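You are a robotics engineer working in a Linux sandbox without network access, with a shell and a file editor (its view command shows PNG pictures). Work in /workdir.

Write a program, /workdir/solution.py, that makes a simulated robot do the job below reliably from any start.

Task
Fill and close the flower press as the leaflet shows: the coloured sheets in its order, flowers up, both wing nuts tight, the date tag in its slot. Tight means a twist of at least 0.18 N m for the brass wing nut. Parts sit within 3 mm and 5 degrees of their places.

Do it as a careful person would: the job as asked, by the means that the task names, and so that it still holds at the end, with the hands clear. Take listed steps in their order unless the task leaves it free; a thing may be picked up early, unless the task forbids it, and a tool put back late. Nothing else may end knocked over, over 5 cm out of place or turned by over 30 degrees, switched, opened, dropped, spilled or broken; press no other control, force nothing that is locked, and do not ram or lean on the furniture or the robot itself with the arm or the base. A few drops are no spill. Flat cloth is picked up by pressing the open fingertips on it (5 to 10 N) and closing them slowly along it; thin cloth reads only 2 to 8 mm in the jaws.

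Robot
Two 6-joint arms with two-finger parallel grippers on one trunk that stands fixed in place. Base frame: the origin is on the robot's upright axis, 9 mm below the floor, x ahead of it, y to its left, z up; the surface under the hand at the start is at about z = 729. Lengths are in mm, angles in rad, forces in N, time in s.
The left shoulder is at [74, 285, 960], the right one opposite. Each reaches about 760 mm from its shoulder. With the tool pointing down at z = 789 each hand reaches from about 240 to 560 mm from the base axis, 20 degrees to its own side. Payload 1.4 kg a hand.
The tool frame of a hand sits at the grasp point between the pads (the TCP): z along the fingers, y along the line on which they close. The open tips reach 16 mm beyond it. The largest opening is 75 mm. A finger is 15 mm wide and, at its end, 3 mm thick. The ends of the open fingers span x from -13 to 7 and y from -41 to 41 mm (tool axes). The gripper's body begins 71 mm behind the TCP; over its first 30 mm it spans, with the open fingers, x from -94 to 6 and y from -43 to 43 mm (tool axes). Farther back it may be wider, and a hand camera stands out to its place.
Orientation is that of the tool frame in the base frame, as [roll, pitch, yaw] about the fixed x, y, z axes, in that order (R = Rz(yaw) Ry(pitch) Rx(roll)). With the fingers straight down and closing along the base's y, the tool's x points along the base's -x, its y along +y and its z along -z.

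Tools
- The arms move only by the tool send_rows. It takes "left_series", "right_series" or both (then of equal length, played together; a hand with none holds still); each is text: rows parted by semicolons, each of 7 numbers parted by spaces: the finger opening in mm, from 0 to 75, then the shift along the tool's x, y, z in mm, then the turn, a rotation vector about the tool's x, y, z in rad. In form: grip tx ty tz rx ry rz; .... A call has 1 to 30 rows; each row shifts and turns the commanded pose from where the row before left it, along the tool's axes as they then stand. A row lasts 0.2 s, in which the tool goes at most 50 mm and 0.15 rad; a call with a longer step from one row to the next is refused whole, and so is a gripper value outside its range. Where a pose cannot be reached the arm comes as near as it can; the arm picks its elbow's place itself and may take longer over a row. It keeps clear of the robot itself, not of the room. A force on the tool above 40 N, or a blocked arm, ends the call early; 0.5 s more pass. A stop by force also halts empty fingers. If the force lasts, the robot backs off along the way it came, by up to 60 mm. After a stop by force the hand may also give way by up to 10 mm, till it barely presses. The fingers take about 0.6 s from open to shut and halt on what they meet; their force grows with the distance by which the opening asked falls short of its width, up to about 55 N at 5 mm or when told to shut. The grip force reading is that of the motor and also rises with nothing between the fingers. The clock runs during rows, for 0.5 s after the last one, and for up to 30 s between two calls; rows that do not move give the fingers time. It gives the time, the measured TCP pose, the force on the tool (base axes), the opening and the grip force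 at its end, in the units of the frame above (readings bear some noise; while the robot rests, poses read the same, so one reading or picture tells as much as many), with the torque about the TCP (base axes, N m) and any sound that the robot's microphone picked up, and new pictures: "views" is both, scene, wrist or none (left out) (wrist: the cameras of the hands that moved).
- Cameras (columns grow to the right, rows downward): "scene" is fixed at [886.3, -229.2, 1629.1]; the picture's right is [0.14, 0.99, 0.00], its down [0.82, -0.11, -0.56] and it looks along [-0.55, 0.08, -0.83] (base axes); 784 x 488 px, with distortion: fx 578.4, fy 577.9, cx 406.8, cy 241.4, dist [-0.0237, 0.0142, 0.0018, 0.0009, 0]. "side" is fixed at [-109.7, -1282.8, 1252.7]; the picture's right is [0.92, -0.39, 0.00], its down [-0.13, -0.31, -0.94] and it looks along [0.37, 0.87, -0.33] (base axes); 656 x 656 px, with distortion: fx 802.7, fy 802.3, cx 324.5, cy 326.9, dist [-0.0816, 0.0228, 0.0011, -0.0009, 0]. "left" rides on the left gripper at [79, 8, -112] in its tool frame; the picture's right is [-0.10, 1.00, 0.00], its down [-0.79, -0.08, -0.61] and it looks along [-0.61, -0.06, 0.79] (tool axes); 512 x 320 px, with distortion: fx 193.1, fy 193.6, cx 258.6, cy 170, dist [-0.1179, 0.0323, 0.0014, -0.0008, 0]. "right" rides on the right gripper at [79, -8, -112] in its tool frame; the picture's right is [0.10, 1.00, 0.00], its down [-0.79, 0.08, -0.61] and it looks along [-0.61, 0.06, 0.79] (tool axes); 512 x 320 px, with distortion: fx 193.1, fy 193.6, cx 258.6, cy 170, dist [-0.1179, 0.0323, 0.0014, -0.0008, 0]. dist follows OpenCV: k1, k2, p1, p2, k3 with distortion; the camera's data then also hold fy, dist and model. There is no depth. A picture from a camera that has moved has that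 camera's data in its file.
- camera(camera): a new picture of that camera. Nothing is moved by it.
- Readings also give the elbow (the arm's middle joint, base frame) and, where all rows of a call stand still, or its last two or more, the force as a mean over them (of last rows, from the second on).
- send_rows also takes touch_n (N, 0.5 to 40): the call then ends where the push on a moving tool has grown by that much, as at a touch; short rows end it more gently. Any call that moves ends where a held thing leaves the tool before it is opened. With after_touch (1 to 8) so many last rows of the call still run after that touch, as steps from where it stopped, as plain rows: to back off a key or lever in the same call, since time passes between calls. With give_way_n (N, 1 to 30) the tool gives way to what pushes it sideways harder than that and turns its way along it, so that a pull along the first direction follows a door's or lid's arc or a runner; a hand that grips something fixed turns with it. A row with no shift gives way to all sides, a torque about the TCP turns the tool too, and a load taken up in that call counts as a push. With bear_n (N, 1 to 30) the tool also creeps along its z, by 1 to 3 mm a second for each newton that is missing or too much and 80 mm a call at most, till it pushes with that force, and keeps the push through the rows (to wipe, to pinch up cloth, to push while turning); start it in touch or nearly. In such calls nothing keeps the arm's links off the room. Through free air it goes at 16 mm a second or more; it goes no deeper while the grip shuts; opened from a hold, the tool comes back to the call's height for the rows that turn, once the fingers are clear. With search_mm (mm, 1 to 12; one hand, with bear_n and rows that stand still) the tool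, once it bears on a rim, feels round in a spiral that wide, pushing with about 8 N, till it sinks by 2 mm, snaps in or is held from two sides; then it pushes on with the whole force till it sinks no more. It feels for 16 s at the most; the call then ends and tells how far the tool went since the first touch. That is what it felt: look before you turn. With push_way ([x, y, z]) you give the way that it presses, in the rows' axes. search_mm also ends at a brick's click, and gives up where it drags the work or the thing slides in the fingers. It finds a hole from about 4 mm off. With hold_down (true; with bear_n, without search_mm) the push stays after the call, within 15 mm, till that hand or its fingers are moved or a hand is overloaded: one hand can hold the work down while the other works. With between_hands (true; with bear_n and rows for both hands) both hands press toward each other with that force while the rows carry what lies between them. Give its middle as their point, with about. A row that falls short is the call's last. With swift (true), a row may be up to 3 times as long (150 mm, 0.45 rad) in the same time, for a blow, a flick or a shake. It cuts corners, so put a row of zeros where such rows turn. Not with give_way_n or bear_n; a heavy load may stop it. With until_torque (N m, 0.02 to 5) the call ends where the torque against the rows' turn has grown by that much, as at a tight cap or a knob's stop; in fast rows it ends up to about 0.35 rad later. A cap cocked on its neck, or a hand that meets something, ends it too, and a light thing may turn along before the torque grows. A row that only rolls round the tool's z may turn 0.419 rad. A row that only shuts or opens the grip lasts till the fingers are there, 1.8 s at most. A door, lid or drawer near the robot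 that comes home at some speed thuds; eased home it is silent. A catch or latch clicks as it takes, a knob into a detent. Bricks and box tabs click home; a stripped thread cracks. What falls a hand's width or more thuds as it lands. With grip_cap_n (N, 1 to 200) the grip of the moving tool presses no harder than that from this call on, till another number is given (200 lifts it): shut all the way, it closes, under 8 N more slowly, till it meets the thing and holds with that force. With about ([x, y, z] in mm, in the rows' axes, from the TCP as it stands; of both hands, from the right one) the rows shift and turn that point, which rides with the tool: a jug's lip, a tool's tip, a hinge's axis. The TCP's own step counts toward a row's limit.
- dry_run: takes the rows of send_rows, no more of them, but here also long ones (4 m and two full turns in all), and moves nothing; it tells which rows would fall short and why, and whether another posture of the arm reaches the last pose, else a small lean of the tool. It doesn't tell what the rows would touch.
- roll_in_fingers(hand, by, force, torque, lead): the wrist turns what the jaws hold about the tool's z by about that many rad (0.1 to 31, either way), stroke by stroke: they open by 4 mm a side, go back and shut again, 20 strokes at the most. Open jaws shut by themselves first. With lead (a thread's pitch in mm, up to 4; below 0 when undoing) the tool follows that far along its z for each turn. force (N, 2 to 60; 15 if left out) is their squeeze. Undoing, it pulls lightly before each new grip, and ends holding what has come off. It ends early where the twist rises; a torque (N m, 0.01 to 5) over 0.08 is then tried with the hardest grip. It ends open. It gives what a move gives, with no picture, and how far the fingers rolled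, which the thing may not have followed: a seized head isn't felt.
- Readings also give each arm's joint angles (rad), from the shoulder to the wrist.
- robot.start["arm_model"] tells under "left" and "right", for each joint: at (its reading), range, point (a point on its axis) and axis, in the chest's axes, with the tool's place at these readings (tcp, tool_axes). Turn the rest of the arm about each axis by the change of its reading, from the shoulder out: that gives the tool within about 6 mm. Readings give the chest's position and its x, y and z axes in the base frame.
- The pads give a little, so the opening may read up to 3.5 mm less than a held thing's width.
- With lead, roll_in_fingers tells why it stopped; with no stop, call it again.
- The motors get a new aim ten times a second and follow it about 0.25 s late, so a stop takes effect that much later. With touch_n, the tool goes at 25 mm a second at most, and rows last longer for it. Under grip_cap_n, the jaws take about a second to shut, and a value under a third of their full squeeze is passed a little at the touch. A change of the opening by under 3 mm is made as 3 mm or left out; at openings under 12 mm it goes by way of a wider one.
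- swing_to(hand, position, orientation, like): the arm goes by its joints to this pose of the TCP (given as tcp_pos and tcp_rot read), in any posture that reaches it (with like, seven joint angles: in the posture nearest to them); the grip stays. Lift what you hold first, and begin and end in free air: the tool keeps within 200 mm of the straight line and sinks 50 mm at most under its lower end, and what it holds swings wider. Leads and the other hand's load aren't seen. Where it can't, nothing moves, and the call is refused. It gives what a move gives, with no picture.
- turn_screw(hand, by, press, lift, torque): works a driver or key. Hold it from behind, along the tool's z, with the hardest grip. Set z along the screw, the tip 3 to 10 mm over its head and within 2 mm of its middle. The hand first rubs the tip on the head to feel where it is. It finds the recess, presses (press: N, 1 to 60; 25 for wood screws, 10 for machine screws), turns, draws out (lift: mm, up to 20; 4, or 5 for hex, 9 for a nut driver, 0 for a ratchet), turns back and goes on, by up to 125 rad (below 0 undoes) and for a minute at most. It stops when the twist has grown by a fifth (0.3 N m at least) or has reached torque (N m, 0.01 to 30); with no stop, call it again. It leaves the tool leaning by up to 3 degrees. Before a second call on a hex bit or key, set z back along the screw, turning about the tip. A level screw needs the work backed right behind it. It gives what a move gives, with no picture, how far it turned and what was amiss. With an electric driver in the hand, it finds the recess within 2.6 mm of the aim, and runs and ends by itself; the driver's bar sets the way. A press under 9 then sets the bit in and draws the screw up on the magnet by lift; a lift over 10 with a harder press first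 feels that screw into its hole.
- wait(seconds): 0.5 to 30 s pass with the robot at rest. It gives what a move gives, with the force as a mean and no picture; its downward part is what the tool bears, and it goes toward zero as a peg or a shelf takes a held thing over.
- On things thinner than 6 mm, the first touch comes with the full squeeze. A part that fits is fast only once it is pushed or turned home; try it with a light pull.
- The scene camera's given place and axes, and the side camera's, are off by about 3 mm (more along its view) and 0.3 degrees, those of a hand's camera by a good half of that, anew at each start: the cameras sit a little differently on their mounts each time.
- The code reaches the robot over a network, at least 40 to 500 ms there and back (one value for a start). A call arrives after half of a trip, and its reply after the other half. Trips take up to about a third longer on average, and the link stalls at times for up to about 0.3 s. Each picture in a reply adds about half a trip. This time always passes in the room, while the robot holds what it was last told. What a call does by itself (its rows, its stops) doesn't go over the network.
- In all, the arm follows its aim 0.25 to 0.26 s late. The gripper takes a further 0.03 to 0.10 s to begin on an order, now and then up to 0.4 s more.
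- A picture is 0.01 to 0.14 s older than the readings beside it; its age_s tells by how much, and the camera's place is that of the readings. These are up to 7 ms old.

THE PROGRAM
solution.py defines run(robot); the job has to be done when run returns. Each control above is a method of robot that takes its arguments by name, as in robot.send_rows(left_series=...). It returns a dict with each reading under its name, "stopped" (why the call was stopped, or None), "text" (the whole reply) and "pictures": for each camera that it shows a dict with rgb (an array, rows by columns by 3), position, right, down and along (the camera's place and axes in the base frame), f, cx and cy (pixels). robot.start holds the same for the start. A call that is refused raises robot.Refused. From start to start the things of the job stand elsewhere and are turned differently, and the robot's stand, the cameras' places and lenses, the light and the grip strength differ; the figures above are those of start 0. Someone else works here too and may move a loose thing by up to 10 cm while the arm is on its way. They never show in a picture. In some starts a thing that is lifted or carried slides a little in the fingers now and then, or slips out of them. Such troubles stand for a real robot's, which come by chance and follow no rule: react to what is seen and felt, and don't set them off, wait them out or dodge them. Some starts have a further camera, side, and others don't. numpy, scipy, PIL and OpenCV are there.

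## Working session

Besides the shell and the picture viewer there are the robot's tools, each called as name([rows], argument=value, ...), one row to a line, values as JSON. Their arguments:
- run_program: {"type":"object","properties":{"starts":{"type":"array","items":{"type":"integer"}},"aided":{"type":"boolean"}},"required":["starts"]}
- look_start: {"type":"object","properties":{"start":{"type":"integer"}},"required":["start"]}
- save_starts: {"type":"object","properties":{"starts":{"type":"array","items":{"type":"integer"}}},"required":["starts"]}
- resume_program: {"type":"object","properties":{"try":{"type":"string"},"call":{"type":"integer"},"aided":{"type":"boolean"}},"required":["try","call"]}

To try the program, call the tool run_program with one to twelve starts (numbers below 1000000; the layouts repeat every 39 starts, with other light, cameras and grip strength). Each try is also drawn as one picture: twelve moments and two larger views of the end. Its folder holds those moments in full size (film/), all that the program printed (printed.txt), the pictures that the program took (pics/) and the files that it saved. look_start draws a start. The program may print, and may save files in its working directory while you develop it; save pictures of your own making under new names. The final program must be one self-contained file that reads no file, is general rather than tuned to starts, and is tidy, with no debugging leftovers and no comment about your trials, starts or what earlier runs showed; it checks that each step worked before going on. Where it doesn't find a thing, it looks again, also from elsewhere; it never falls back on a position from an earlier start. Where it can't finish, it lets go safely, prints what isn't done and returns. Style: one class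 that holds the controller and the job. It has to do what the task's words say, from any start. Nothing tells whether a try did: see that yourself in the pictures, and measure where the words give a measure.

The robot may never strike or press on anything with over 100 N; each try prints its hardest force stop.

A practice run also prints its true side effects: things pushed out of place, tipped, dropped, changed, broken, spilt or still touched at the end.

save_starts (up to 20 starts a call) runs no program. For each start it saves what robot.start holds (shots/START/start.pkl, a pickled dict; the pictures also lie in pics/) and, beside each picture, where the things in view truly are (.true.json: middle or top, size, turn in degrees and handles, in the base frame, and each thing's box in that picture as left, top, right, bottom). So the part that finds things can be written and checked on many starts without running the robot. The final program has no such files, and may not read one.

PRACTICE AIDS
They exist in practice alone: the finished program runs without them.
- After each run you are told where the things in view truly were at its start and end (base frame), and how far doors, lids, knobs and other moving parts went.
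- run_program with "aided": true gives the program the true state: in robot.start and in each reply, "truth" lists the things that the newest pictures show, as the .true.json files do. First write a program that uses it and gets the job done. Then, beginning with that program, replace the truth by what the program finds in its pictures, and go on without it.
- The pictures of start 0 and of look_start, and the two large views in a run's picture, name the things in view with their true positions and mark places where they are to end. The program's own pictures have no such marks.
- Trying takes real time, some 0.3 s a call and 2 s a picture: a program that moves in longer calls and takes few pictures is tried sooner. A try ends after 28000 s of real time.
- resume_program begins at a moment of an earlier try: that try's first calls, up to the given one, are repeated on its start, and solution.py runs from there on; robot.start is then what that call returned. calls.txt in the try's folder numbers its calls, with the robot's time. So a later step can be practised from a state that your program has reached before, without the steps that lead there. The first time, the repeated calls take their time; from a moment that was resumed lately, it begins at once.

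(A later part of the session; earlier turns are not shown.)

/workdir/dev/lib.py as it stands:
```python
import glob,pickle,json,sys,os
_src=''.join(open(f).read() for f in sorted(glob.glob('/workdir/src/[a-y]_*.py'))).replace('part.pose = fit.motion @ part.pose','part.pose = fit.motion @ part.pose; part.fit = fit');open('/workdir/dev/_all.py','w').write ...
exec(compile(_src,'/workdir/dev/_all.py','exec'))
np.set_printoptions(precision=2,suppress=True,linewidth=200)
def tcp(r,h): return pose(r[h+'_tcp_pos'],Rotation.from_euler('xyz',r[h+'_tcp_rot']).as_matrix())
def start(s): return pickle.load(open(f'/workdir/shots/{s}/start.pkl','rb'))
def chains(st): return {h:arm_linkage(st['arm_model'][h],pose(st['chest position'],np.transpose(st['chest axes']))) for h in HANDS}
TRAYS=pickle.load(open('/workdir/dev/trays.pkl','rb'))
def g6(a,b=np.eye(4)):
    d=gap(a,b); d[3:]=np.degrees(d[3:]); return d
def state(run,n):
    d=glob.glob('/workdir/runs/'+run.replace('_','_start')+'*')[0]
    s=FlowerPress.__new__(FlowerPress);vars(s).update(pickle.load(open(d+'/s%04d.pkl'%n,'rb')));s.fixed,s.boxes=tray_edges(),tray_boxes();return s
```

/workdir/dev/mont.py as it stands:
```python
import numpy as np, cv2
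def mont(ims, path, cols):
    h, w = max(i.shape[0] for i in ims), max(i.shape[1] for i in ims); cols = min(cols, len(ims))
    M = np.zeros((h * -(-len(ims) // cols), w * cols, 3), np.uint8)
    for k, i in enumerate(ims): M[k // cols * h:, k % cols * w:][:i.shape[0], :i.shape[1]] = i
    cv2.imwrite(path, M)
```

```bash
cd /workdir; cat dev/d.sh dev/k.sh; ls runs/053_start5067 runs/053_start5067/film | head -40; cat runs/053_start5067/printed.txt | head -30; cat runs/050_start5067/printed.txt | head -30
```

```text
#!/bin/bash
# d.sh RUN_START from to [extra grep -v pattern]: compact log
d=/workdir/runs/${1/_/_start}
awk -v a=$2 -v b=$3 '$1>=a && $1<=b' $d/dbg.txt | grep -v "${4:-refit\|traces}" | sed -E 's/ t[0-9]+ +/ /; s/ inn \[[^]]*\]//; s/ tz-?[0-9.]+//; s/ step \[.*//; s/-0\.0/0/g; s/\.0\b//g' | cut -c1-130
#!/bin/bash
# k.sh RUN_START from: very compact story
awk -v a=${2:-45} '$1=="#" {if(on)print; next} $1>=a {on=1; print}' ../runs/${1/_/_start}/dbg.txt | grep -h "DROP\|recognise\|approach\|^#\|seated\|grip 0" | grep -v "nut \[\|drop\.\|STOP" | sed -E 's/ t[0-9]+ +/ /; s/\.[0-9]+//g; s/-0/0/g; s/recognise True/+/; s/recognise False.*/-/; s/approach (.)[a-z]*/A\1/; s/ sheet//; s/# Trying again: /!/; s/ tilt [0-9]+//; s/grip 0 ([0-9]+).*/g\1/; s/ +/ /g' | cut -c1-70 | awk '{k=$0; sub(/^[0-9]+ /,"",k); t=substr(k,1,1); if(t=="+"&&p=="+"){last=$0; next} if(last)printf "%s; ",last; last=""; if(k!=q){ if(t=="+")last=$0; else printf "%s; ",$0}; p=t; q=k} END{print last}'
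runs/053_start5067:
calls.txt
dbg.txt
film
film.png
log.pkl
pics
printed.txt
s0000.pkl
s0027.pkl
s0056.pkl
s0096.pkl
s0123.pkl
s0162.pkl
s0176.pkl
s0224.pkl
s0282.pkl
s0338.pkl
s0408.pkl
s0486.pkl
s0542.pkl
s0620.pkl
s0680.pkl
solution.py
v0005.pkl
v0008.pkl
v0011.pkl
v0014.pkl
v0016.pkl
v0022.pkl
v0024.pkl
v0031.pkl
v0035.pkl
v0039.pkl
v0041.pkl
v0044.pkl
v0046.pkl
v0050.pkl
v0052.pkl
v0054.pkl
  STOP 55 stopped in row 12 (right hand): the held thing left the tool; the commanded pose is now the measured one
Trying again: the right arm didn't finish a move (stopped in row 12 (right hand): the held thing left the tool; the commanded pose is now the measured one).
  STOP 95 stopped in row 11 (right hand): the held thing left the tool; the commanded pose is now the measured one
Trying again: the right arm didn't finish a move (stopped in row 11 (right hand): the held thing left the tool; the commanded pose is now the measured one).
Trying again: the spacer doesn't lie in the fingers as it should.
Trying again: the spacer doesn't go in.
Trying again: the spacer doesn't go in.
Trying again: the spacer doesn't lie in the fingers as it should.
Trying again: the spacer doesn't lie in the fingers as it should.
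Trying again: the spacer doesn't go in.
Trying again: the spacer doesn't lie in the fingers as it should.
Trying again: the spacer doesn't go in.
Stopped: the spacer doesn't go in. Not done: spacer, top, washer, washer, nut, nut, tag.
calls 748 real 3267 s, of it robot 3218 s
Stopped: no hand can take the green sheet as it lies. Not done: green sheet, spacer, top, washer, washer, nut, nut, tag.
calls 558 real 1085 s, of it robot 1031 s
```

```bash
cd /workdir; cat src/c_kit.py
```

```text
# ---------------------------------------------------------------- shapes of the kit and the hand

RAIL_TOP, BASE_TOP, STUD_TOP, STUD_Y, TABLE = 10.0, 14.0, 74.3, 78.0, -9.0
TABLE_NEAR, TRAY_NEAR, TRAY_FAR = -210.0, -178.0, 201.0
RACK_X, RACK_Y, PEG_X = (-123.0, -33.0, 57.0, 147.0), 245.0, -113.0
THREAD_START, THREAD_PITCH, SLOT_DEPTH = 62.5, 1.0, 9.0
TAG_HOLDER = np.array([(PEG_X - 9, -24, 0), (PEG_X + 9, 24, 9.9)])
SIZES = {"spacer": (52, 180, 4), "sheet": (52, 180, 1.8), "top": (60, 200, 12), "base": (60, 200, BASE_TOP),
         "washer": (22, 22, 3), "nut": (13, 31, 15), "tag": (4, 34, 50)}
PLATES = ("spacer", "sheet", "top")
SHEET_COLOURS = ("yellow", "green", "pink", "blue")
PLATE_COLOURS = ("wood",) + SHEET_COLOURS


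def part_edges(kind, colour):
    z = SIZES[kind][2]
    if kind in ("spacer", "sheet"):
        end = np.array([(26, -90), (26, 90), (3.5, 90), (3.5, 74.5), (-3.5, 74.5), (-3.5, 90), (-26, 90)])
        return np.vstack([level_line(side * end, z + 0.6, colour, z) for side in (1, -1)])
    if kind == "top":
        holes = [level_line(circle(3.4, 10, 0, y)[::-1], z, colour, trim=0) for y in (STUD_Y, -STUD_Y)]
        return np.vstack(holes + [level_line(rectangle(-30, 30, -100, 100), z, colour, z, trim=7),
                                  level_line(rectangle(-2.3, 2.3, -17.3, 17.3)[::-1], z, colour)])
    if kind == "base":
        return np.vstack([level_line([(30 * s, -66 * s), (30 * s, 66 * s)], z, colour, z) for s in (1, -1)])
    return np.zeros((0, 13))


def part_pieces(kind):
    """A part as the corners of convex bodies."""
    turned = lambda *rings: np.array([(x, y, z) for radius, z in rings for x, y in circle(radius, 24)[1:]])
    upright = lambda shape, half: np.array([(x, y, z) for y, z in shape for x in (-half, half)])
    if kind == "nut":
        wing = np.array([(6, 0.3), (12, 4.4), (15.2, 8.7), (15.1, 12.8), (13.4, 15), (10, 15), (6.9, 11.4), (4.8, 7.2)])
        return [turned((6.05, 0), (5.35, 7.9)), upright(wing, 1), upright(wing * (-1, 1), 1)]
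    if kind == "washer":
        return [turned((10.9, 0), (10.9, 3))]
    if kind == "tag":
        return [upright([(side * y, z) for y, z in ((15.5, 0), (17, 4), (17, 42), (9, 50)) for side in (1, -1)], 2)]
    x, y, z = SIZES[kind]
    return [box_points((-x / 2, -y / 2, 0), (x / 2, y / 2, z), 500)]


def new_part(kind, colour, frame, state="loose"):
    """A part's origin is the middle of its underside. It is loose, held, placed or lost; an overturned
    sheet has its flower on that side."""
    half, pieces = np.array(SIZES[kind]) * (0.5, 0.5, 0), part_pieces(kind)
    low, high = -half, half + (0, 0, SIZES[kind][2])
    skin = box_points(low, high, 5) if kind in PLATES else np.vstack(
        [piece * k + piece.mean(0) * (1 - k) for piece in pieces for k in (1, 0.5)])
    return SimpleNamespace(
        kind=kind, colour=colour, name=f"{colour} sheet" if kind == "sheet" else kind, pose=frame, state=state,
        edges=part_edges(kind, colour), pieces=pieces, skin=skin, low=low, high=high,
        overturned=False, relaid=False, mishaps=0)


@contextmanager
def supposing(part, frame):
    """Gives a part another pose for a while, to plan from there."""
    before, part.pose = part.pose, frame
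    try:
        yield
    finally:
        part.pose = before


def middle_of(part):
    return carry(part.pose, (part.low + part.high) / 2)


def corners_of(part, frame=None):
    return carry(part.pose if frame is None else frame, np.vstack(part.pieces))


def facing(part):
    """The way that points up when a part lies flat."""
    return part.pose[:3, 0] * np.copysign(1, part.pose[2, 0]) if part.kind == "tag" else part.pose[:3, 2]


def slope_of(part):
    return np.arccos(np.clip(facing(part)[2], -1, 1))


def ends_off(part, frame):
    """How far the two ends that must fit, over the studs or into the slot, are from a pose."""
    ends = np.outer((1, -1), (0, STUD_Y if part.kind in PLATES else 17 if part.kind == "tag" else 0, 0))
    return carry(part.pose, ends) - carry(frame, ends)


def tray_boxes():
    """The table, the tray and what is fixed to it, as the low and high corners of boxes."""
    boxes = [((TABLE_NEAR, -900, -700), (900, 900, TABLE)),
             ((TRAY_NEAR - 1.5, -360, -20), (TRAY_FAR + 1.5, 360, 0)), TAG_HOLDER]
    halves = [((TRAY_NEAR, 348, 0), (TRAY_FAR, 360, 16)), ((-38.3, 70.5, 0), (38.3, 108.3, 8)),
              ((-118, 50, 0), (-108, 60, 9)), ((-3, STUD_Y - 3, 0), (3, STUD_Y + 3, STUD_TOP))]
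    halves += [((near, y - 4, 0), (far, y + 4, RAIL_TOP))
               for near, far, y in ((57, 198, 50), (-160, 184, RACK_Y - 50), (-160, 184, RACK_Y + 50))]
    return np.sort(np.vstack([boxes, halves, np.multiply(halves, (1, -1, 1))]), axis=1)


def box_distance(points, low, high):
    """The distance of points from a box, below zero inside it."""
    beyond = np.maximum(low - points, points - high)
    return norm(np.maximum(beyond, 0), axis=-1) + np.minimum(beyond.max(-1), 0)


def tray_edges():
    """What is fixed to the tray: its rims, the rails, the cradle of the press, the tag's holder."""
    lines = [level_line(rectangle(-122, -104, -24, 24), 10, "pale", 10),
             level_line([(TRAY_NEAR, 340), (TRAY_NEAR, -340)], 0, "light", 9, step=5),
             level_line([(TRAY_FAR, -340), (TRAY_FAR, 340)], 0, "light", 9, step=5)]
    cradle = np.array([(31, 70.5), (38.3, 70.5), (38.3, 108.3), (-38.3, 108.3), (-38.3, 70.5), (-31, 70.5)])
    for side in (1, -1):
        lines.append(level_line(side * cradle, 8, "pale", 8))
        lines.append(level_line(side * np.array([(-165, 348), (165, 348)]), 16, "pink", 16, step=6))
        lines.append(level_line(side * np.array([(165, 360), (-165, 360)]), 16, "pink", 16, step=6))
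        for near, far, y in ((-160, 184, -RACK_Y), (57, 195, 0), (-160, 184, RACK_Y)):
            y += 50 * side
            lines.append(level_line(rectangle(near, far, y - 4, y + 4), RAIL_TOP, "pale", 10))
    return np.vstack(lines)


FINGER_Z = (15, 8, 0, -10, -20, -30, -40, -50)
FINGER_THICKNESS = (1.9, 3.4, 4.85, 6.45, 9.95, 14.2, 18.3, 22.3)
FINGER_BACK = (-4.2, -10.6, -17.4, -24, -32, -48, -63, -82)
FINGER_FRONT, FINGER_TIP = 8.2, 16.0


def finger_edges(opening):
    """The fingers' outline as their own camera sees it (tool frame)."""
    lines = []
    for side in (1, -1):
        outer = [(FINGER_FRONT, side * (opening / 2 + t), z) for z, t in zip(FINGER_Z, FINGER_THICKNESS)]
        inner = [(x, side * (opening / 2 + 0.14), z) for z, x in zip(FINGER_Z[:4], FINGER_BACK)]
        lines.append(edge_line(outer, "dark", face=(-side, 0, 0), step=2, trim=0))
        if opening > 20:
            lines.append(edge_line(inner, "dark", face=(0, -1, 0), step=4, trim=0))
    return np.vstack(lines)


def finger_points(opening, side):
    """Corners of one finger (tool frame)."""
    rows = zip((FINGER_TIP,) + FINGER_Z[1:] + (-66,), FINGER_THICKNESS + (23,), FINGER_BACK + (-94,))
    return np.array([(x, side * (opening / 2 + y), z) for z, thickness, back in rows
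                     for x in (7.2, back) for y in (0, thickness)])


def box_points(low, high, step):
    axes = [np.linspace(a, b, int(np.ceil((b - a) / step)) + 1) for a, b in zip(low, high)]
    return np.stack(np.meshgrid(*axes, indexing="ij"), -1).reshape(-1, 3)


@lru_cache
def hand_points(opening):
    """Points all over a hand (tool frame), and the room that each of them should have."""
    points = [box_points((-94, -46, -101), (8, 46, -71), 6), box_points((-80, -38, -240), (-5, 38, -101), 20),
              box_points((0, -12, -132), (74, 12, -112), 8), box_points((70, -22, -138), (102, 22, -104), 6)]
    for z in np.r_[FINGER_TIP:0:-2, 0:-66:-5]:
        thickness, back = (np.interp(-z, np.negative(FINGER_Z + (-56,)), sizes)
                           for sizes in (FINGER_THICKNESS + (23,), FINGER_BACK + (-94,)))
        finger = box_points((back, opening / 2, z), (7, opening / 2 + thickness, z), 2.5 if z > 0 else 5)
        points += [finger, finger * (1, -1, 1)]
    points = np.vstack(points)
    return points, 0.3 + 0.05 * (FINGER_TIP - points[:, 2]).clip(0, 130)


def grip_pose(point, yaw, pitch, lean, under):
    """The tool pose whose pads are centred on a point, with their lowest corner so far under it."""
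    pad = np.array([(7, -14), (7, FINGER_TIP), (-3.5, FINGER_TIP), (-17.4, 0)])
    heights = -pad @ (np.sin(pitch), np.cos(pitch))
    first = heights.argmin()
    ends = [[np.interp(heights[first] + under, heights[first::way] + 1e-6 * np.arange(len(pad[first::way])), c)
             for c in pad[first::way].T] for way in (1, -1)]
    x, z = np.mean(ends, 0)
    return hand_down(point, yaw, pitch, lean) @ pose((-x, 0, -z))


def hull_of(view, points):
    return cv2.convexHull(np.clip(project(view, points), -2000, 2000).round().astype(np.int32))


def blank(view, points, margin=3):
    """Marks what a convex body covers as not to be looked at."""
    hull = hull_of(view, points)
    cv2.fillConvexPoly(view.free, hull, 0)
    if margin:
        cv2.polylines(view.free, [hull], True, 0, 2 * margin)


def blank_hand(view, tool, opening, margin=3):
    for side in (1, -1):
        corners = carry(tool, finger_points(opening, side))
        for first in range(0, len(corners) - 4, 4):
            blank(view, corners[first:first + 8], margin)
    blank(view, carry(tool, box_points((-94, -62, -105), (8, 62, -66), 40)), margin)


def bare_tray():
    points = box_points((-170, -340, 0), (195, 340, 0), 7)
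    x, y = points[:, 0], abs(points[:, 1])
    return points[((y > 115) & (y < 148)) | ((x < -48) & (y < 148)) | (x < -160) | (x > 185)]


def balance(view, points=bare_tray(), grey=None):
    """Scales the colours so that the bare tray, where it is seen most steeply, is of the standard
    grey. Returns the colour that it had; the given one stands in if too little tray is in view."""
    pixels = project(view, points[np.argsort(norm(points - view.pose[:3, 3], axis=1))])
    colours = sample(view.smooth, pixels)[sample(view.free, pixels) > 0.99]
    if len(colours) > (25 if grey is None else 250):
        grey = np.median(colours[:max(250, len(colours) // 2)], 0)
    elif grey is None:
        grey = np.median(view.smooth, (0, 1))
    view.smooth = view.smooth * (GREY / np.maximum(grey, 3)).astype(np.float32)
    return grey


def likeness(rgb, colour, least=0.55):
    """How much each pixel is of a colour's hue and at least about as vivid, from 0 to 1."""
    tint = lambda colours: (colours + 1) / (colours.sum(-1, keepdims=True) + 3) - 1 / 3
    seen, wanted = tint(rgb), tint(np.float32(COLOURS[colour]) * GREY)
    vivid = np.maximum(seen @ wanted / (wanted @ wanted), 0)
    allowed = 0.013 + (0.15 if colour == "red" else 0.06) * vivid * norm(wanted)
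    off = norm(seen - vivid[..., None] * wanted, axis=-1) / allowed
    return np.exp(-0.5 * off ** 2) * np.clip(4 * (vivid - least), 0, 1)


def brassiness(rgb):
    """Likeness to brass without the halo that it has on a dark ground, and with holes and glints."""
    yellow = rgb @ np.float32((0.45, 0.55, -1))
    rim = np.clip(0.55 * cv2.dilate(yellow, np.ones((5, 5))), 5, 18)
    brass = cv2.dilate(likeness(rgb, "brass"), np.ones((3, 3))) * np.clip((yellow - rim) / 4 + 0.5, 0, 1)
    closed = cv2.morphologyEx(brass, cv2.MORPH_CLOSE, np.ones((11, 11)))
    return np.maximum(brass, closed * binary_fill_holes(brass > 0.3))


def plan_of(view, low, high, z, step):
    """The picture as seen from straight above, on the level z: colours, what is in view, places."""
    x, y = np.meshgrid(np.arange(low[0], high[0], step), np.arange(low[1], high[1], step), indexing="ij")
    places = np.stack([x, y, np.full(x.shape, z)], -1)
    pixels = project(view, places)
    return sample(view.smooth, pixels), sample(view.free, pixels) > 0.99, places


def rack_places():
    """Where the kit's flat parts are laid out: (kind, pose)."""
    places = [(kind, x, y) for x in RACK_X for kind, y in (("spacer", RACK_Y), ("sheet", -RACK_Y))]
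    return [(kind, flat(x, y, RAIL_TOP)) for kind, x, y in places + [("spacer", 85, 0), ("top", 167, 0)]]


def colour_on(view, frame, z):
    """How much a plate at this pose looks like wood and like each of the sheets."""
    pixels = project(view, carry(frame, box_points((-20, -70, z), (20, 70, z), 5)))
    colours, free = sample(view.smooth, pixels), sample(view.free, pixels)
    return np.array([(likeness(colours, name) * free).mean() for name in PLATE_COLOURS])


def flower_on(view, frame):
    """Above zero if a sheet at this pose has its flower on the side of its z axis; its back is plain."""
    pixels = project(view, carry(frame, box_points((-12, -56, 1), (12, 56, 1), 4))).reshape(7, -1, 2)
    shades, free = np.log(sample(view.smooth, pixels) + 5), sample(view.free, pixels) > 0.99
    patterned = abs(np.diff(shades, axis=1)).max(2)[free[:, 1:] & free[:, :-1]] > 0.15
    return (patterned - 0.12).sum() * unit(carry(inv(frame), view.pose[:3, 3]))[2]


def name_plates(views):
    """The plates on the racks, with each sheet's colour as the views show it."""
    sheets = [frame for kind, frame in rack_places() if kind == "sheet"]
    votes = np.array([sum(colour_on(view, frame, 3)[1:] for view in views) for frame in sheets])
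    order = max(permutations(range(4)), key=lambda order: votes[range(4), order].sum())
    return [new_part("sheet", SHEET_COLOURS[k], frame) for k, frame in zip(order, sheets)] + [
        new_part(kind, "wood", frame) for kind, frame in rack_places() if kind != "sheet"]


def find_tray(picture, level):
    """The tray's pose in the base frame from one fixed camera, and how many edges bear it out."""
    view, step = view_of(picture), 5.0
    colours, free, places = plan_of(view, (-100, -750), (950, 700), level + RAIL_TOP, step)
    middle = free & (abs(places[..., 0] - 450) < 250) & (abs(places[..., 1]) < 400)
    if middle.sum() < 100:
        return None, 0
    grey = np.median(colours[middle] / (colours[middle].mean(1, keepdims=True) + 1), 0)
    colours = colours * (GREY / grey / np.median(colours[middle])).astype(np.float32)
    tint = norm(colours - colours.mean(2, keepdims=True), axis=2) + 0.3 * colours.mean(2)
    blur = lambda image: cv2.GaussianBlur(image.astype(np.float32), (0, 0), 5)
    tint = np.clip(tint - blur(tint * free) / (blur(free) + 1e-3), -8, 8) * free
    plates = rack_places() + [("base", flat(0, 0, 0))]
    guesses = []
    for yaw in rad(np.arange(-30, 31, 2)):
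        pattern = np.zeros((121, 161), np.float32)
        for kind, frame in plates:
            corners = np.array(SIZES[kind]) / 2 * [(1, 1, 0), (1, -1, 0), (-1, -1, 0), (-1, 1, 0)]
            corners = carry(flat(0, 0, 0, yaw) @ frame, corners)[:, 1::-1] / step + (80, 60)
            cv2.fillConvexPoly(pattern, corners.round().astype(np.int32), 1)
        score = cv2.matchTemplate(tint.astype(np.float32), pattern - blur(pattern), cv2.TM_CCORR)
        row, column = np.unravel_index(score.argmax(), score.shape)
        guesses.append((score.max(), flat(*places[row + 60, column + 80, :2], level, yaw)))
    tray = max(guesses, key=lambda guess: guess[0])[1]
    view.pose = inv(tray) @ view.pose
    balance(view)
    edges = [carry_edges(frame, part_edges(kind, PLATE_COLOURS[colour_on(view, frame, 3).argmax()]))
             for kind, frame in plates]
    fit = fit_edges([(view, np.vstack(edges + [tray_edges()]))], np.zeros(3),
                    (15, 15, 15, 1e-4, 1e-4, 0.05), (6, 6, 4, 2.5, 2, 2))
    return tray @ fit.motion, fit.found * (fit.share > 0.4)
```

View /workdir/runs/053_start5067/film.png

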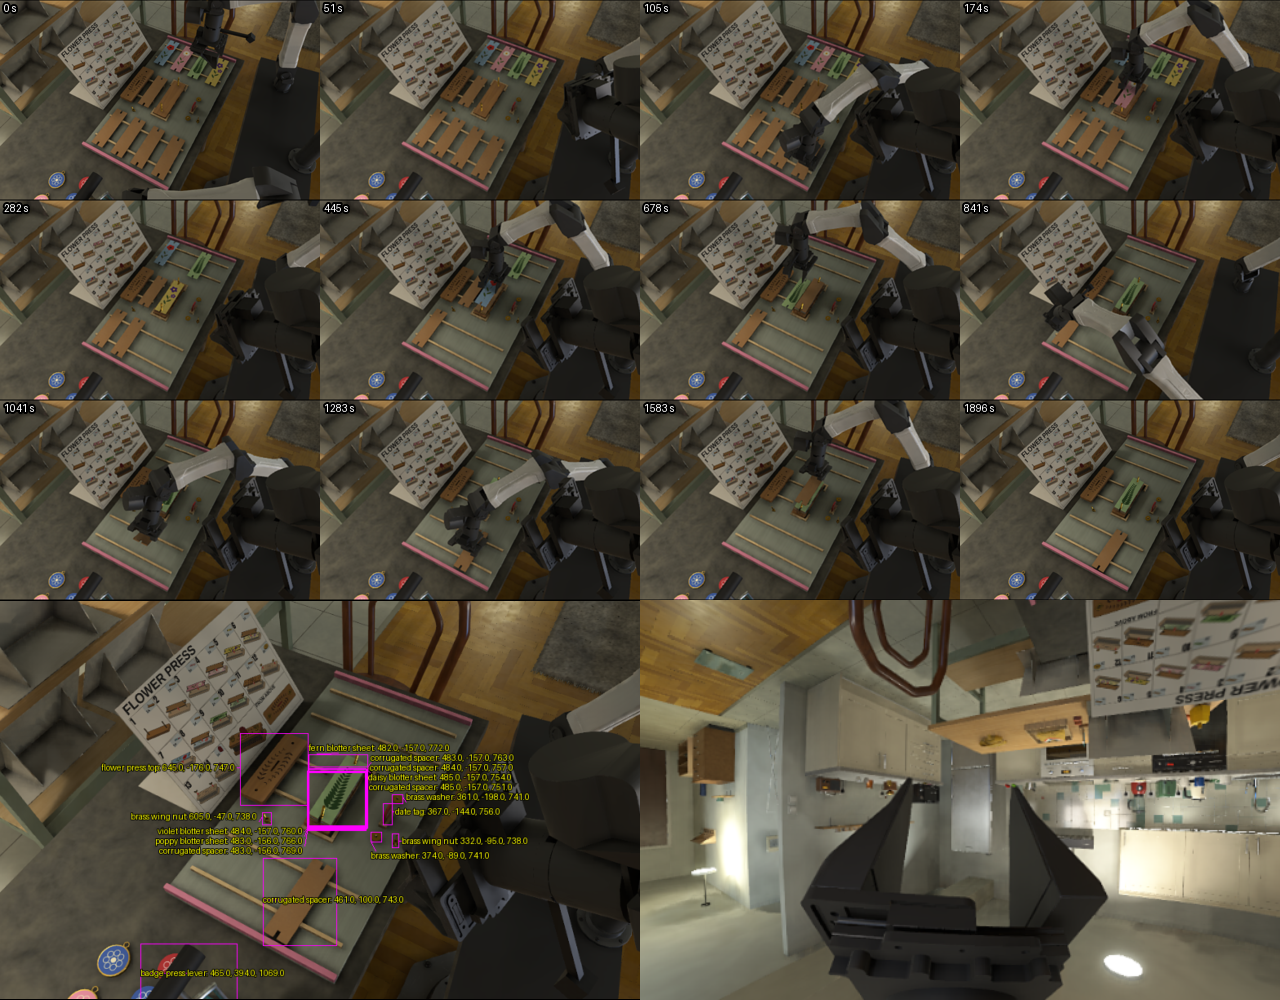

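```bash
cd /workdir; cat src/d_ctrl.py
```

```text
# ---------------------------------------------------------------- the controller and the job

TABLE_HEIGHT = 730.0
SAFE_Z = 118.0
# Where a loose part can be: on or beside the tray, or on the press.
WORK_AREAS = np.array([[(-225, -400, -20), (320, 400, 28)], [(-40, -110, 0), (40, 110, 90)]])
# How far a part may be off where it lies flat, stands in a slot, or leans on the studs.
SLIDING, IN_SLOT, ON_EDGE = (3, 3, 0.01, 1e-4, 1e-4, 0.1), (1, 1, 1.5, 0.02, 0.05, 0.01), (3, 5, 1, 0.02, 0.15, 0.03)
WING_TIPS, WINGS_HELD, WINGS_OPEN = (0, 0, 10.7), 29.5, 44.0
RIGHTS_ITSELF, TOPPLED = 0.76, 2.07  # A nut let go with more tilt than the first falls over to the second.
STEEP = 0.8  # A plate with more tilt than this stands on its edge.
TWO_STEPS = 24  # The cost of a grasp that can't stand a part up at once.
TIGHT_READING = 0.35  # N m; the wrist's own friction makes up to 0.1 of it.
TUCKED = (-0.45, 1.2, 1.48, 1.57, 0.0)
# The beam that carries the arms (from the chest), an arm's foot (from its first joint), and the
# leaflet's leaning board behind the tray.
BEAM = np.array([(-300, -600, -165), (165, 600, -107)])
ARM_FOOT = np.array([(-90, -90, -70), (90, 90, -56)])
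LEAFLET = pose((238, 0, TABLE), (0, 0.45, 0))
# Standard deviations of what a hand's true pose has beyond its reading: the joints' zeros, an offset
# of the tool, an offset of the whole arm, sag with reach, and a rest that changes as the arm moves.
ERROR_SPREAD = np.r_[0.02, 0.02, 0.03, 0.05, 0.05, 0.05, [2] * 3, [0.02] * 3, [6] * 3, [0.01] * 3,
                     [0.01] * 3, [0.9] * 3, [0.006] * 3]
GRIP_FORCE = {"sheet": 5, "spacer": 7, "top": 30, "washer": 20, "nut": 20, "tag": 40}
LEEWAY = {"sheet": 0.85, "spacer": 0.85, "top": 0.7, "washer": 0.7, "nut": 0.55, "tag": 0.7}
LEAFLET_ORDER = ("spacer", "pink sheet", "spacer", "yellow sheet", "spacer", "blue sheet", "spacer",
                 "green sheet", "spacer", "top", "washer", "washer", "nut", "nut", "tag")
MISHAPS = RuntimeError, ValueError, cv2.error  # The last two come of a picture that no fit can use.


class FlowerPress:
    """A step that fails raises RuntimeError; it is then planned anew from what the cameras show.
    LookupError ends the job."""

    def __init__(self, robot):
        self.robot, self.reply = robot, robot.start
        self.random = np.random.default_rng(1)
        self.chest = pose(robot.start["chest position"], np.transpose(robot.start["chest axes"]))
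        self.fixed_cameras = [name for name in robot.start["pictures"] if name not in HANDS]
        self.tray = flat(450, 0, TABLE_HEIGHT)  # Until the tray is found, this serves only to park the arms.
        self.fixed, self.boxes = tray_edges(), tray_boxes()
        self.parts, self.stack_top, self.todo = [], BASE_TOP, list(LEAFLET_ORDER)
        self.arms, self.knocks = [self.new_arm(name) for name in HANDS], 0

    def new_arm(self, name):
        start = self.robot.start
        arm = SimpleNamespace(
            name=name, side=1 if name == "left" else -1, linkage=arm_linkage(start["arm_model"][name], self.chest),
            error=np.zeros(len(ERROR_SPREAD)), doubt=np.diag(ERROR_SPREAD ** 2), joints=None,
            lead=np.zeros(6), held=None, hold=None, width=0, origin=None, grey=None, parked=False, adrift=False)
        self.take_readings(arm)
        arm.aim, arm.grip = arm.read, min(arm.opening, 75.0)
        arm.told_mount = arm.mount = inv(arm.read) @ view_of(start["pictures"][name]).pose
        return arm

    # ------------------------------------------------------------ where a hand truly is

    def take_readings(self, arm):
        reading = lambda key: np.array(self.reply[f"{arm.name}_{key}"], float)
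        arm.read = pose(reading("tcp_pos"), Rotation.from_euler("xyz", reading("tcp_rot")).as_matrix())
        arm.opening, arm.force, arm.torque = float(reading("opening")), reading("contact_force"), reading("torque")
        joints = reading("joint angles")[arm.linkage.keep]
        if arm.joints is not None:
            keep = np.ones(len(arm.error))
            keep[-6:] = np.exp(-np.sqrt(norm(joints - arm.joints) / 0.4))
            arm.error = arm.error * keep
            arm.doubt = arm.doubt * np.outer(keep, keep) + np.diag((1 - keep ** 2) * ERROR_SPREAD ** 2)
        arm.joints = joints

    def error_map(self, arm, joints):
        """How each of the arm's error terms shifts and turns the tool (tray axes)."""
        tool, jacobian = forward(arm.linkage, joints)
        whole = np.eye(6)
        whole[:3, 3:] = np.cross(np.eye(3), tool[:3, 3] - self.tray[:3, 3]).T
        reach = norm((tool[:3, 3] - arm.linkage.points[0])[:2]) / 200 - 2
        terms = np.c_[jacobian, np.kron(np.eye(2), tool[:3, :3]), whole, jacobian[:, 1:4] * reach]
        return np.c_[np.kron(np.eye(2), self.tray[:3, :3].T) @ terms, np.eye(6)]

    def where(self, arm):
        return nudge(inv(self.tray) @ arm.read, self.error_map(arm, arm.joints) @ arm.error)

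    def reading_for(self, arm, goal, rounds=3):
        """The reading (base frame) at which the tool truly is at the goal."""
        reading = self.tray @ goal
        for _ in range(rounds):
            reading = self.tray @ nudge(goal, -self.error_map(arm, joints_for(arm.linkage, reading)) @ arm.error)
        return reading

    def aim_for(self, arm, goal):
        return nudge(self.reading_for(arm, goal), arm.lead)

    def shoulder(self, arm):
        return carry(inv(self.tray), arm.linkage.points[0])

    # ------------------------------------------------------------ where a hand can go

    def margin(self, arm, tool, opening=75):
        """How far (rad) the arm is from its limits at this pose; below zero if it can't get there."""
        def joint_margin(reading):
            joints, (low, high) = joints_for(arm.linkage, reading), arm.linkage.limits.T
            return min((joints - low).min(), (high - joints).min(), (joints[2] - 0.45) / 3)

        if joint_margin(self.tray @ tool) < -0.2:
            return -1.0
        reading = self.reading_for(arm, tool, 1)
        if self.body_room(arm, reading, opening) < 4 or self.body_room(arm, self.tray @ tool, opening) < 0:
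            return -1.0
        return joint_margin(reading)

    def body_room(self, arm, tool, opening=75):
        """How far a hand (base frame) is from the robot's beam, its own arm's foot and the other arm."""
        if tool[0, 3] > BEAM[1, 0] + 220:
            return np.inf
        points = carry(tool, hand_points(round(opening))[0])
        points = points[points[:, 0] < max(BEAM[1, 0] + 60, points[:, 0].min() + 1)]
        room = box_distance(carry(inv(self.chest), points), *BEAM)
        for other in self.arms:
            local = points - other.linkage.points[0]
            column = norm(local[:, :2], axis=1) - (64 if other is arm else 140)
            room = np.minimum.reduce([room, column, box_distance(local, *ARM_FOOT)])
        return room.min()

    def room(self, points, but=None, most=10):
        """The distance from each point to the nearest thing, as far as it matters."""
        room = np.minimum(np.minimum(-carry(inv(LEAFLET), points)[:, 0], 440 - points[:, 1]), most)
        low, high = points.min(0) - most, points.max(0) + most
        for box in self.boxes[(self.boxes[:, 0] < high).all(1) & (self.boxes[:, 1] > low).all(1)]:
            near = points[:, 2] < box[1, 2] + most
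            room[near] = np.minimum(room[near], box_distance(points[near], *box))
        for part in self.parts:
            if part is not but and part.state in ("loose", "placed"):
                middle, half = middle_of(part), abs(part.pose[:3, :3]) @ (part.high - part.low) / 2
                if (middle - half < high).all() and (middle + half > low).all():
                    near = points[:, 2] < middle[2] + half[2] + most
                    local = carry(inv(part.pose), points[near])
                    room[near] = np.minimum(room[near], box_distance(local, part.low, part.high))
        return room

    def clear(self, tool, opening, but=None):
        points, wanted = hand_points(round(opening))
        points = carry(tool, points)
        tips = points[wanted < 1]
        beside = np.vstack([tips + (x, y, 0) for x, y in product((-1.2, 1.2), repeat=2)])
        return self.room(beside, but).min() > 0.2 and (self.room(points, but) > wanted).all()

    def way_out(self, arm, tool, opening):
        """Stations from this pose up to where the hand is over everything, or None. The way bends
        toward the shoulder where reach is short, and away from it under the robot's beam."""
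        tag_is_up = any(part.state == "held" or part.pose[2, 3] > 30 for part in self.parts if part.kind == "tag")
        level = SAFE_Z + 30 * tag_is_up
        inward = unit(self.shoulder(arm)[:2] - tool[:2, 3])
        if carry(self.tray, tool[:3, 3])[0] < BEAM[1, 0] + 190:
            bends = [(x, 0) for x in (0, 20, 40, 60, 90, 120)]
        else:
            bends = [d * inward for d in (0, 15, 30, 50)]
        lifted = at_height(tool, max(tool[2, 3], min(tool[2, 3] + 20, 65)))
        for bend in bends:
            top = at_height(nudge(tool, bend), max(level, tool[2, 3]))
            stations = [nudge(lifted, np.multiply(bend, 0.1)), at_height(top, max(lifted[2, 3], 65)), top]
            between = at_height(top, (stations[1][2, 3] + top[2, 3]) / 2)
            if all(self.margin(arm, station, opening) > 0.01 for station in (top, between, stations[1])):
                return stations
        return None

    # ------------------------------------------------------------ motion

    def send(self, arm, aims, grip=None, **options):
        """Plays a row for each aim (base frame). Returns why it stopped, or None."""
        todo = list(zip(aims, np.broadcast_to(np.clip(arm.grip if grip is None else grip, 0, 75), len(aims))))
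        while todo:
            rows = []
            while todo and len(rows) < 30:
                aim, *beyond = self.line(arm.aim, todo[0][0], 245, 0.74)
                step, arm.aim, arm.grip = inv(arm.aim) @ aim, aim, float(todo[0][1])
                rows.append(" ".join(f"{v:.5f}" for v in (arm.grip, *step[:3, 3], *turn_of(step))))
                todo = todo if beyond else todo[1:]
            self.reply = self.robot.send_rows(**{f"{arm.name}_series": "; ".join(rows)}, **options)
            self.take_readings(arm)
            stopped = self.reply["stopped"]
            if stopped:
                arm.aim, arm.lead, arm.adrift = arm.read, np.zeros(6), True
                if arm.held and "left the tool" in stopped:
                    self.part_with(arm)
                    self.set_grip(arm, min(arm.width + 6, 75))  # Or else the fingers may shut on a stud.
                if not options and ("force" in stopped or "blocked" in stopped):
                    self.knocks += 1
                    if self.knocks > 3:
                        raise LookupError("something unseen keeps stopping the arms")
                return stopped
            if "out of reach" in self.reply["text"]:
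                arm.aim, arm.adrift = nudge(arm.read, arm.lead), True
        return None

    def part_with(self, arm):
        part, arm.held = arm.held, None
        part.pose, part.state = self.where(arm) @ arm.hold, "lost"

    def go(self, arm, aims, grip=None, **options):
        stopped = self.send(arm, aims, grip, **options)
        if stopped:
            raise RuntimeError(f"the {arm.name} arm didn't finish a move ({stopped})")

    @staticmethod
    def line(start, end, speed, turn_speed=0.6):
        step = gap(end, start)
        count = int(max(norm(step[:3]) / speed, norm(step[3:]) / turn_speed) / 0.2) + 1
        return [nudge(start, step * (k + 1) / count) for k in range(count)]

    def sweep(self, arm, start, end, speed, berth):
        """Aims between two readings, along which the joints turn evenly; the tool doesn't dip and
        keeps off the robot by the berth."""
        ends = [joints_for(arm.linkage, reading) for reading in (start, end)]
        way = [forward(arm.linkage, joints)[0] for joints in np.linspace(*ends, 9)]
        longest = max(max(norm(s[:3]) / speed, norm(s[3:]) / 0.7) for s in map(gap, way[1:], way))
        way = [forward(arm.linkage, joints)[0] for joints in np.linspace(*ends, int(40 * longest) + 2)[1:-1]]
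        way = [at_height(aim, max(aim[2, 3], min(start[2, 3], end[2, 3]))) for aim in way]
        outward = lambda aim: (nudge(aim, (x, 0)) for x in range(0, 400, 10))
        return [next(out for out in outward(aim) if self.body_room(arm, out) > berth) for aim in way] + [end]

    def cruise(self, arm, aims, grip=None):
        """Moves to a pose in free air. Since a stop or a row out of reach, the robot's aim is known
        only roughly, which would spoil a long move; a swing to where the hand is sets it exactly."""
        self.go(arm, aims, grip)
        if arm.adrift and "out of reach" not in self.reply["text"] and self.margin(arm, self.where(arm)) > 0:
            position, orientation, joints = (list(map(float, self.reply[f"{arm.name}_{key}"]))
                                             for key in ("tcp_pos", "tcp_rot", "joint angles"))
            with suppress(self.robot.Refused):
                self.reply = self.robot.swing_to(hand=arm.name, position=position, orientation=orientation, like=joints)
                arm.aim, arm.lead, arm.adrift = arm.read, np.zeros(6), False
                self.take_readings(arm)

    def cross(self, arm, end, speed, grip=None):
        """Sweeps to an aim, with a wider berth each time that the arm falls short; a plate is first
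        carried straight and level. Returns whether the arm got there."""
        level = arm.held and arm.held.kind in PLATES and norm(gap(end, arm.aim)[3:]) < 1
        for berth in (10, 30, 60):
            aims = self.line(arm.aim, end, speed) if level else self.sweep(arm, arm.aim, end, speed, berth)
            self.cruise(arm, aims, grip)
            short, level = gap(end, arm.aim), False
            if norm(short[:3]) < 25 and norm(short[3:]) < 0.2:
                return True
        return False

    def rise(self, arm):
        now, aims = self.where(arm), [arm.aim]
        stations = self.way_out(arm, now, arm.opening) or [at_height(now, max(now[2, 3], SAFE_Z))]
        for station, speed in zip(stations, (70, 150, 150)):
            if norm(gap(station, now)) > 3:
                aims += self.line(aims[-1], self.aim_for(arm, station), speed)
        if len(aims) > 1 or arm.adrift:
            self.cruise(arm, aims[1:] or aims)

    def landing(self, arm, goal):
        """Aims that come down on the goal with every joint turning the same way each time, so that
        friction and play leave the hand behind its aim by nearly the same amount: its lead."""
        aim = self.aim_for(arm, goal)
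        joints, higher = (joints_for(arm.linkage, raised(aim, z)) for z in (0, 10))
        jacobian = forward(arm.linkage, joints)[1]
        above = (0, 0, 10, 0, 0, 0) + jacobian[:, 1] * np.clip(joints[1] - higher[1] - 0.024, -0.035, 0)
        aside = nudge(aim, above + jacobian @ (0.016, 0, 0, 0, 0.02, 0.03))
        return [aside, aside] + [nudge(aim, k * above) for k in (0.85, 0.55, 0.3, 0.12, 0, 0, 0)]

    def arrive(self, arm, aims, gain):
        self.go(arm, aims)
        view = self.look(arm)
        arm.lead += gain * (gap(arm.aim, arm.read) - arm.lead)
        return view

    def land(self, arm, goal):
        """Comes down on a goal nearby and looks."""
        aims = self.landing(arm, goal)
        return self.arrive(arm, self.line(arm.aim, aims[0], 80)[:-1] + aims, 0.5)

    def travel(self, arm, goal, grip=None):
        """Goes up, over everything on the tray and down to the goal, and looks."""
        for other in self.arms:
            if other is not arm:
                self.park(other)
        arm.parked = False
        self.rise(arm)
        speed, opening = 150 if arm.held else 220, arm.opening if grip is None else grip
        stations = self.way_out(arm, goal, opening) or [at_height(goal, max(goal[2, 3], SAFE_Z))] * 3
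        if not self.cross(arm, self.aim_for(arm, stations[2]), speed, grip):
            raise RuntimeError(f"the {arm.name} arm finds no way past the robot")
        top, middle, down = self.aim_for(arm, stations[2]), self.aim_for(arm, stations[1]), self.landing(arm, goal)
        aims = self.line(arm.aim, top, 130) + self.line(top, middle, 130) + self.line(middle, down[0], 130)
        return self.arrive(arm, aims + down[1:], 1.0)

    def shift(self, arm, step, speed=25, **options):
        """Moves the aim by a step in the tray's axes."""
        now = self.where(arm)
        end = nudge(arm.aim, gap(self.reading_for(arm, nudge(now, step)), self.reading_for(arm, now)))
        self.go(arm, self.line(arm.aim, end, speed) + [end] * 3, **options)

    def set_grip(self, arm, opening, force=200):
        """Opens or shuts the fingers and waits till they rest."""
        self.go(arm, [arm.aim] * (1 if opening else 3), opening, grip_cap_n=force)
        for _ in range(6):
            before, squeeze = arm.opening, self.reply[f"{arm.name}_grasp_force"]
            if abs(before - opening) < 2 or (not opening and squeeze > min(0.8 * force, 30)):
                break
            self.go(arm, [arm.aim] * 2)
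            if abs(arm.opening - before) < 0.4:
                break

    def park(self, arm):
        """Draws the arm up over its shoulder, where it is clear of the table and of the other arm."""
        if not arm.parked:
            self.rise(arm)
            x, y, _ = carry(self.tray, (TRAY_NEAR, 330 * arm.side, 0)) - arm.linkage.points[0]
            for heading in (arm.joints[0], np.arctan2(y, x) * arm.linkage.axes[0, 2]):
                arm.parked = self.cross(arm, forward(arm.linkage, np.r_[heading, TUCKED])[0], 235)
```

```bash
cd /workdir; cat dev/ov.py; ls runs/050_start5067/v*.pkl | tr '\n' ' ' | sed 's#runs/050_start5067/##g; s/.pkl//g'; echo; dev/d.sh 050_5067 150 290 | cut -c1-110 | tail -90
```

```text
from lib import *
from mont import mont
def rdir(r): return glob.glob('/workdir/runs/%s*'%r)[0] if '_' not in r else glob.glob('/workdir/runs/%s_start%s'%tuple(r.split('_')))[0]
def load(r,n):
    d=rdir(r);v,parts,top=pickle.load(open(d+'/v%04d.pkl'%n,'rb'));v=SimpleNamespace(**v)
    V=sorted(glob.glob(d+'/v*.pkl'));F=sorted(glob.glob(d+'/pics/*_left.png')+glob.glob(d+'/pics/*_right.png'),key=lambda f:int(os.path.basename(f).split('_')[0]));f=F[V.index(d+'/v%04d.pkl'%n)-len(V)];v.raw=cv2.imread(f)
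    v.smooth=cv2.GaussianBlur(v.raw[...,::-1].astype(np.float32),(0,0),.7);v.free=np.zeros(v.raw.shape[:2],np.float32);v.free[4:-4,4:-4]=1
    blank_hand(v,v.tool,v.opening,2);b=v.smooth.mean((0,1));balance(v);v.bal=np.clip(v.raw*(v.smooth.mean((0,1))/b)[::-1]*1.7,0,255).astype(np.uint8)
    s=FlowerPress(SimpleNamespace(start=start(int(d.split('start')[1])%39)));s.parts=[new_part(*p) for p in parts];s.stack_top=top
    return s,v
def draw(s,v,k=2,box=None,only=None):
    im=cv2.resize(v.bal,None,fx=k,fy=k,interpolation=cv2.INTER_CUBIC)
    E=[(s.in_view(v,s.fixed),(0,255,0))]+[(s.edges_of(v,p),(255,255,0) if p.state in('loose','placed') else (255,0,255)) for p in s.parts if (only is None or any(p is q for q in only)) and not(p.state=='lost' and not p.pose[:3,3].any())]
    for e,c in E:
        if len(e):
            px=project(v,e[:,:3])
            for p in px[sample(v.free,px)>.99]: cv2.circle(im,tuple(((p+.5)*k).astype(int).tolist()),1,c,-1)
    if box: x,y,r=box;im=np.pad(im,((r*k,r*k),(r*k,r*k),(0,0)))[int(y)*k:(int(y)+2*r)*k,int(x)*k:(int(x)+2*r)*k]
    return im.copy()
if __name__=='__main__':
    a=sys.argv[1:];z=a[1].startswith('z');ims=[]
    for n in map(int,a[1+z:]):
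        s,v=load(a[0],n);r=int(a[1][1:]) if z else 0
        im=draw(s,v,max(1,150//r),(*project(v,carry(v.tool,(0,0,12))),r)) if z else draw(s,v,2 if len(a)<3 else 1)
        cv2.putText(im,str(n),(4,14),0,.5,(0,255,255),1);ims.append(im)
    mont(ims,'/workdir/v/m.png',4 if z else 2)
v0005 v0008 v0011 v0017 v0020 v0023 v0029 v0033 v0037 v0041 v0045 v0047 v0050 v0052 v0056 v0058 v0060 v0062 v0064 v0068 v0072 v0074 v0076 v0079 v0081 v0085 v0087 v0089 v0093 v0097 v0099 v0102 v0104 v0108 v0110 v0112 v0114 v0116 v0118 v0120 v0124 v0128 v0130 v0133 v0135 v0139 v0141 v0143 v0145 v0149 v0156 v0158 v0161 v0167 v0171 v0178 v0180 v0183 v0185 v0189 v0191 v0193 v0195 v0199 v0203 v0205 v0207 v0210 v0216 v0220 v0224 v0226 v0228 v0231 v0233 v0237 v0239 v0241 v0245 v0249 v0251 v0254 v0256 v0260 v0262 v0264 v0268 v0272 v0274 v0277 v0279 v0283 v0285 v0292 v0295 v0298 v0301 v0304 v0307 v0310 v0313 v0316 v0319 v0322 v0325 v0329 v0338 v0342 v0346 v0349 v0352 v0355 v0358 v0361 v0364 v0368 v0372 v0375 v0379 v0383 v0386 v0389 v0392 v0395 v0398 v0401 v0404 v0407 v0415 v0419 v0423 v0426 v0429 v0432 v0435 v0438 v0441 v0444 v0447 v0450 v0453 v0456 v0459 v0462 v0465 v0468 v0471 v0474 v0477 v0480 v0483 v0486 v0489 v0492 v0495 v0498 v0506 v0510 v0514 v0517 v0520 v0523 v0526 v0529 v0532 v0535 v0538 v0542 v0546 v0550 v0553 v0556 
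189 look r [-0.1 -3.7 96.5 90.1 24 0.2] n210 0.96 o51.6 F [-0.8 1.2 1.9]
191 look r [-0.3 -4.8 87.6 90.2 23.9 -0.2] n211 0.98 o51.6 F [0.8 0.2 1.3]
193 look r [-0.7 -3.9 87.5 89.9 23.9 0] n209 0.97 o51.6 F [0.5 0.5 0.7]
193 sink spacer 8.5 [-0.3 -0.1 4 -0.7 -0.1 4.6]
193 shift [0 0 -13.1]
195 look r [-1 -4.4 73.6 89.9 24 -0.1] n204 0.94 o51.6 F [-3.4 0.3 0.4]
195 sunk True [-0.6 -0.5 -9.9 -1 -0.5 -9.2] F [-3.4 0.3 0.4]
195 shift [0 0 -29.1]
196 pre-open [-0.3 -4 45.7 90 24.2 0] F [-0.8 1.3 2.2] T [05  0.01 01]
197 grip 66 65.6 0.1
197 shift [0 0 20]
199 look r [-0.3 -4.2 59.5 90.1 23.9 -0.2] n208 0.66 o65.6 F [0.8 -0.4 -1.6]
199 seated True [0.1 -0.3 25.6 0 0 0]
199 ===== blue sheet
199 approach right blue sheet [175.6 -246.4 23.7 -90 0 -15] 0 [-42   0   0]
203 look r [175.9 -245.9 52.2 -90 -0.2 -15.3] n211 1.00 o0 F [0.7 0.1 1.1]
205 look r [174.7 -245.6 31 -90 -0.2 -14.6] n183 1.00 o0 F [3.6 0.1 0.3]
207 look r [175.7 -247.5 34.8 -90 0.3 -15] n187 1.00 o0 F [1 -0.9 1.3]
207 shift [0 0 -11]
208 shift [-36 0 0]
210 look r [140.9 -245 21.1 -90.3 -0.4 -15.4] n125 0.89 o0 F [5.7 -0.7 -0.5]
210 shift [-7.4 0 0]
211 shift [0 0 25]
212 ===== blue sheet
212 find blue sheet
216 look r [101.7 -253.2 96.3 -120.2 0.1 -0.5] n245 0.90 o75 F [-0.4 -0.8 0.9]
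220 look r [107 -235.1 96.5 90.4 0.3 0] n299 0.91 o75 F [-0.9 -0.5 2.1]
220 recognise True blue sheet [107.2 -243 10 0 0 -0.2] tilt 0
220 approach right blue sheet [107.2 -242.2 21 -90.2 0 0] 66 
224 look r [109.9 -241.4 47.3 -90.2 -0.1 -0.7] n321 0.99 o66 F [-7.9 2.5 0.3]
226 look r [104.9 -242.4 32.2 -90.3 -0.1 0.6] n295 1.00 o66 F [-7.8 0.6 1.1]
228 look r [107.9 -242 32 -90.1 0.1 -0.1] n290 1.00 o66 F [-3.1 0.6 1]
228 shift [0 0 -11]
230 grip 0 51.7 8.5
231 look r [106 -241.7 17.7 -90.1 0 0.4] n167 0.99 o51.7 F [-2.1 0.3 0.9]
231 shift [0 0 20]
233 look r [106.7 -242.2 34.7 -90.1 -0.1 0.5] n190 0.99 o51.7 F [7.8 -2.7 -0.6]
233 insert [0 0.8 85.3 -90 0 0]
237 look r [0.2 -0.3 97 -90.2 -0.1 0.2] n225 1.00 o51.7 F [-5.9 -0.6 -0.3]
239 look r [-0.1 2 86.5 -90 0 -0.2] n217 0.98 o51.7 F [-1 0.2 0.5]
239 sink blue sheet 8.5 [-0.3 0.6 4.8 -0.1 0.6 4.4]
239 shift [0 0 -13.3]
241 look r [0.4 2.1 74.5 -90.1 0 -0.1] n209 0.97 o51.7 F [-0.3 0.1 0.9]
241 sunk True [0.2 0.6 -7.2 0.4 0.6 -7.5] F [-0.3 0.1 0.9]
241 shift [0 0 -27.3]
242 pre-open [0.1 2.2 45.8 -90.1 0.1 -0.1] F [0 -0.8 1.4] T [04  0.01 03]
243 grip 66 65.8 0.2
243 shift [0 0 20]
245 look r [1.4 2.5 60.5 -90 0.1 0] n289 0.89 o65.8 F [0.7 0.5 -1.9]
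245 seated True [0.2 0.5 29.6 0 0 0]
245 ===== spacer
245 approach right spacer [85 1.3 21 -90 0 0] 66 
249 look r [85.2 2.4 49.7 -89.9 0 -0.1] n285 0.99 o65.8 F [-7.9 -0.8 0.8]
251 look r [85.4 1.1 34.5 -90.1 0.2 -0.1] n271 0.97 o65.8 F [-3.2 -0.6 0.5]
251 shift [0 0 -13.5]
253 grip 0 51.6 10.2
254 look r [86.2 1.3 20.3 -89.9 0.1 -0.1] n157 0.97 o51.6 F [-7.6 -0.5 0.7]
254 shift [0 0 20]
256 look r [85.1 1 32.7 -89.9 0.3 0.3] n168 0.97 o51.6 F [0.6 -1.2 -2.1]
256 insert [0 1.3 85.3 -90 0 0]
260 look r [0.5 0.9 99.3 -90 0 -0.2] n185 1.00 o51.6 F [-3.2 -1.6 0.3]
262 look r [-0.3 0.8 88.1 -90.1 0.1 0.1] n184 0.98 o51.6 F [-2.8 0.3 0.4]
262 sink spacer 8.5 [-0.4 -0.5 3.8 -0.5 -0.5 3.2]
262 shift [0 0 -12.3]
264 look r [0.6 1.2 76.5 -90.1 0 0.1] n176 0.98 o51.6 F [-1.1 0.5 1.1]
264 sunk True [0.5 0 -7.7 0.3 0 -8.5] F [-1.1 0.5 1.1]
264 shift [0 0 -26.8]
265 pre-open [0.1 1.5 49.7 -90.1 0 0.1] F [0.4 -0.4 1.2] T [ 0.    0.05 02]
266 grip 66 65.6 0
266 shift [0 0 20]
268 look r [0.3 1 63.1 -90.1 0.1 0.3] n237 0.80 o65.6 F [0.4 1 -3.1]
268 seated True [0.7 0 31.4 0 0 0]
268 ===== green sheet
268 approach right green sheet [-33 -244.2 21 -90 0 0] 66 
272 look r [-33.3 -242.7 48.7 -90.2 -0.1 0.5] n304 1.00 o65.6 F [-0.4 0.7 1.6]
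274 look r [-33.6 -245 31.9 -89.9 -0.2 -0.1] n283 1.00 o65.6 F [-1.5 -0.1 1.3]
274 shift [0 0 -10.9]
276 grip 0 51.8 6.2
277 look r [-35.7 -244.4 18.8 -89.9 -0.2 -0.1] n162 1.00 o51.8 F [-1.5 0.7 0.1]
277 shift [0 0 20]
279 look r [-34.6 -244.7 35.5 -89.9 -0.2 -0.1] n177 1.00 o51.8 F [-0.6 -0.4 -3.5]
279 insert [0 0.8 85.3 -90 0 0]
283 look r [-0.7 0.5 97.2 -89.9 0 0] n187 1.00 o51.7 F [-5.4 -1.5 0.8]
285 look r [1.5 0.6 90.9 -90.1 0 -0.2] n187 0.98 o51.7 F [-2.1 -0.6 0.6]
286 pre-open [0.7 0.3 94.7 -90.1 0.2 0] F [-0.9 0.5 0.7] T [0.   0.   0.03]
287 grip 58 57.6 0
287 !! insert the right arm didn't finish a move (stopped in row 6 (right hand): the held thing left the tool;
287 !! advance the right arm didn't finish a move (stopped in row 6 (right hand): the held thing left the tool
287 ===== green sheet
287 find green sheet
```

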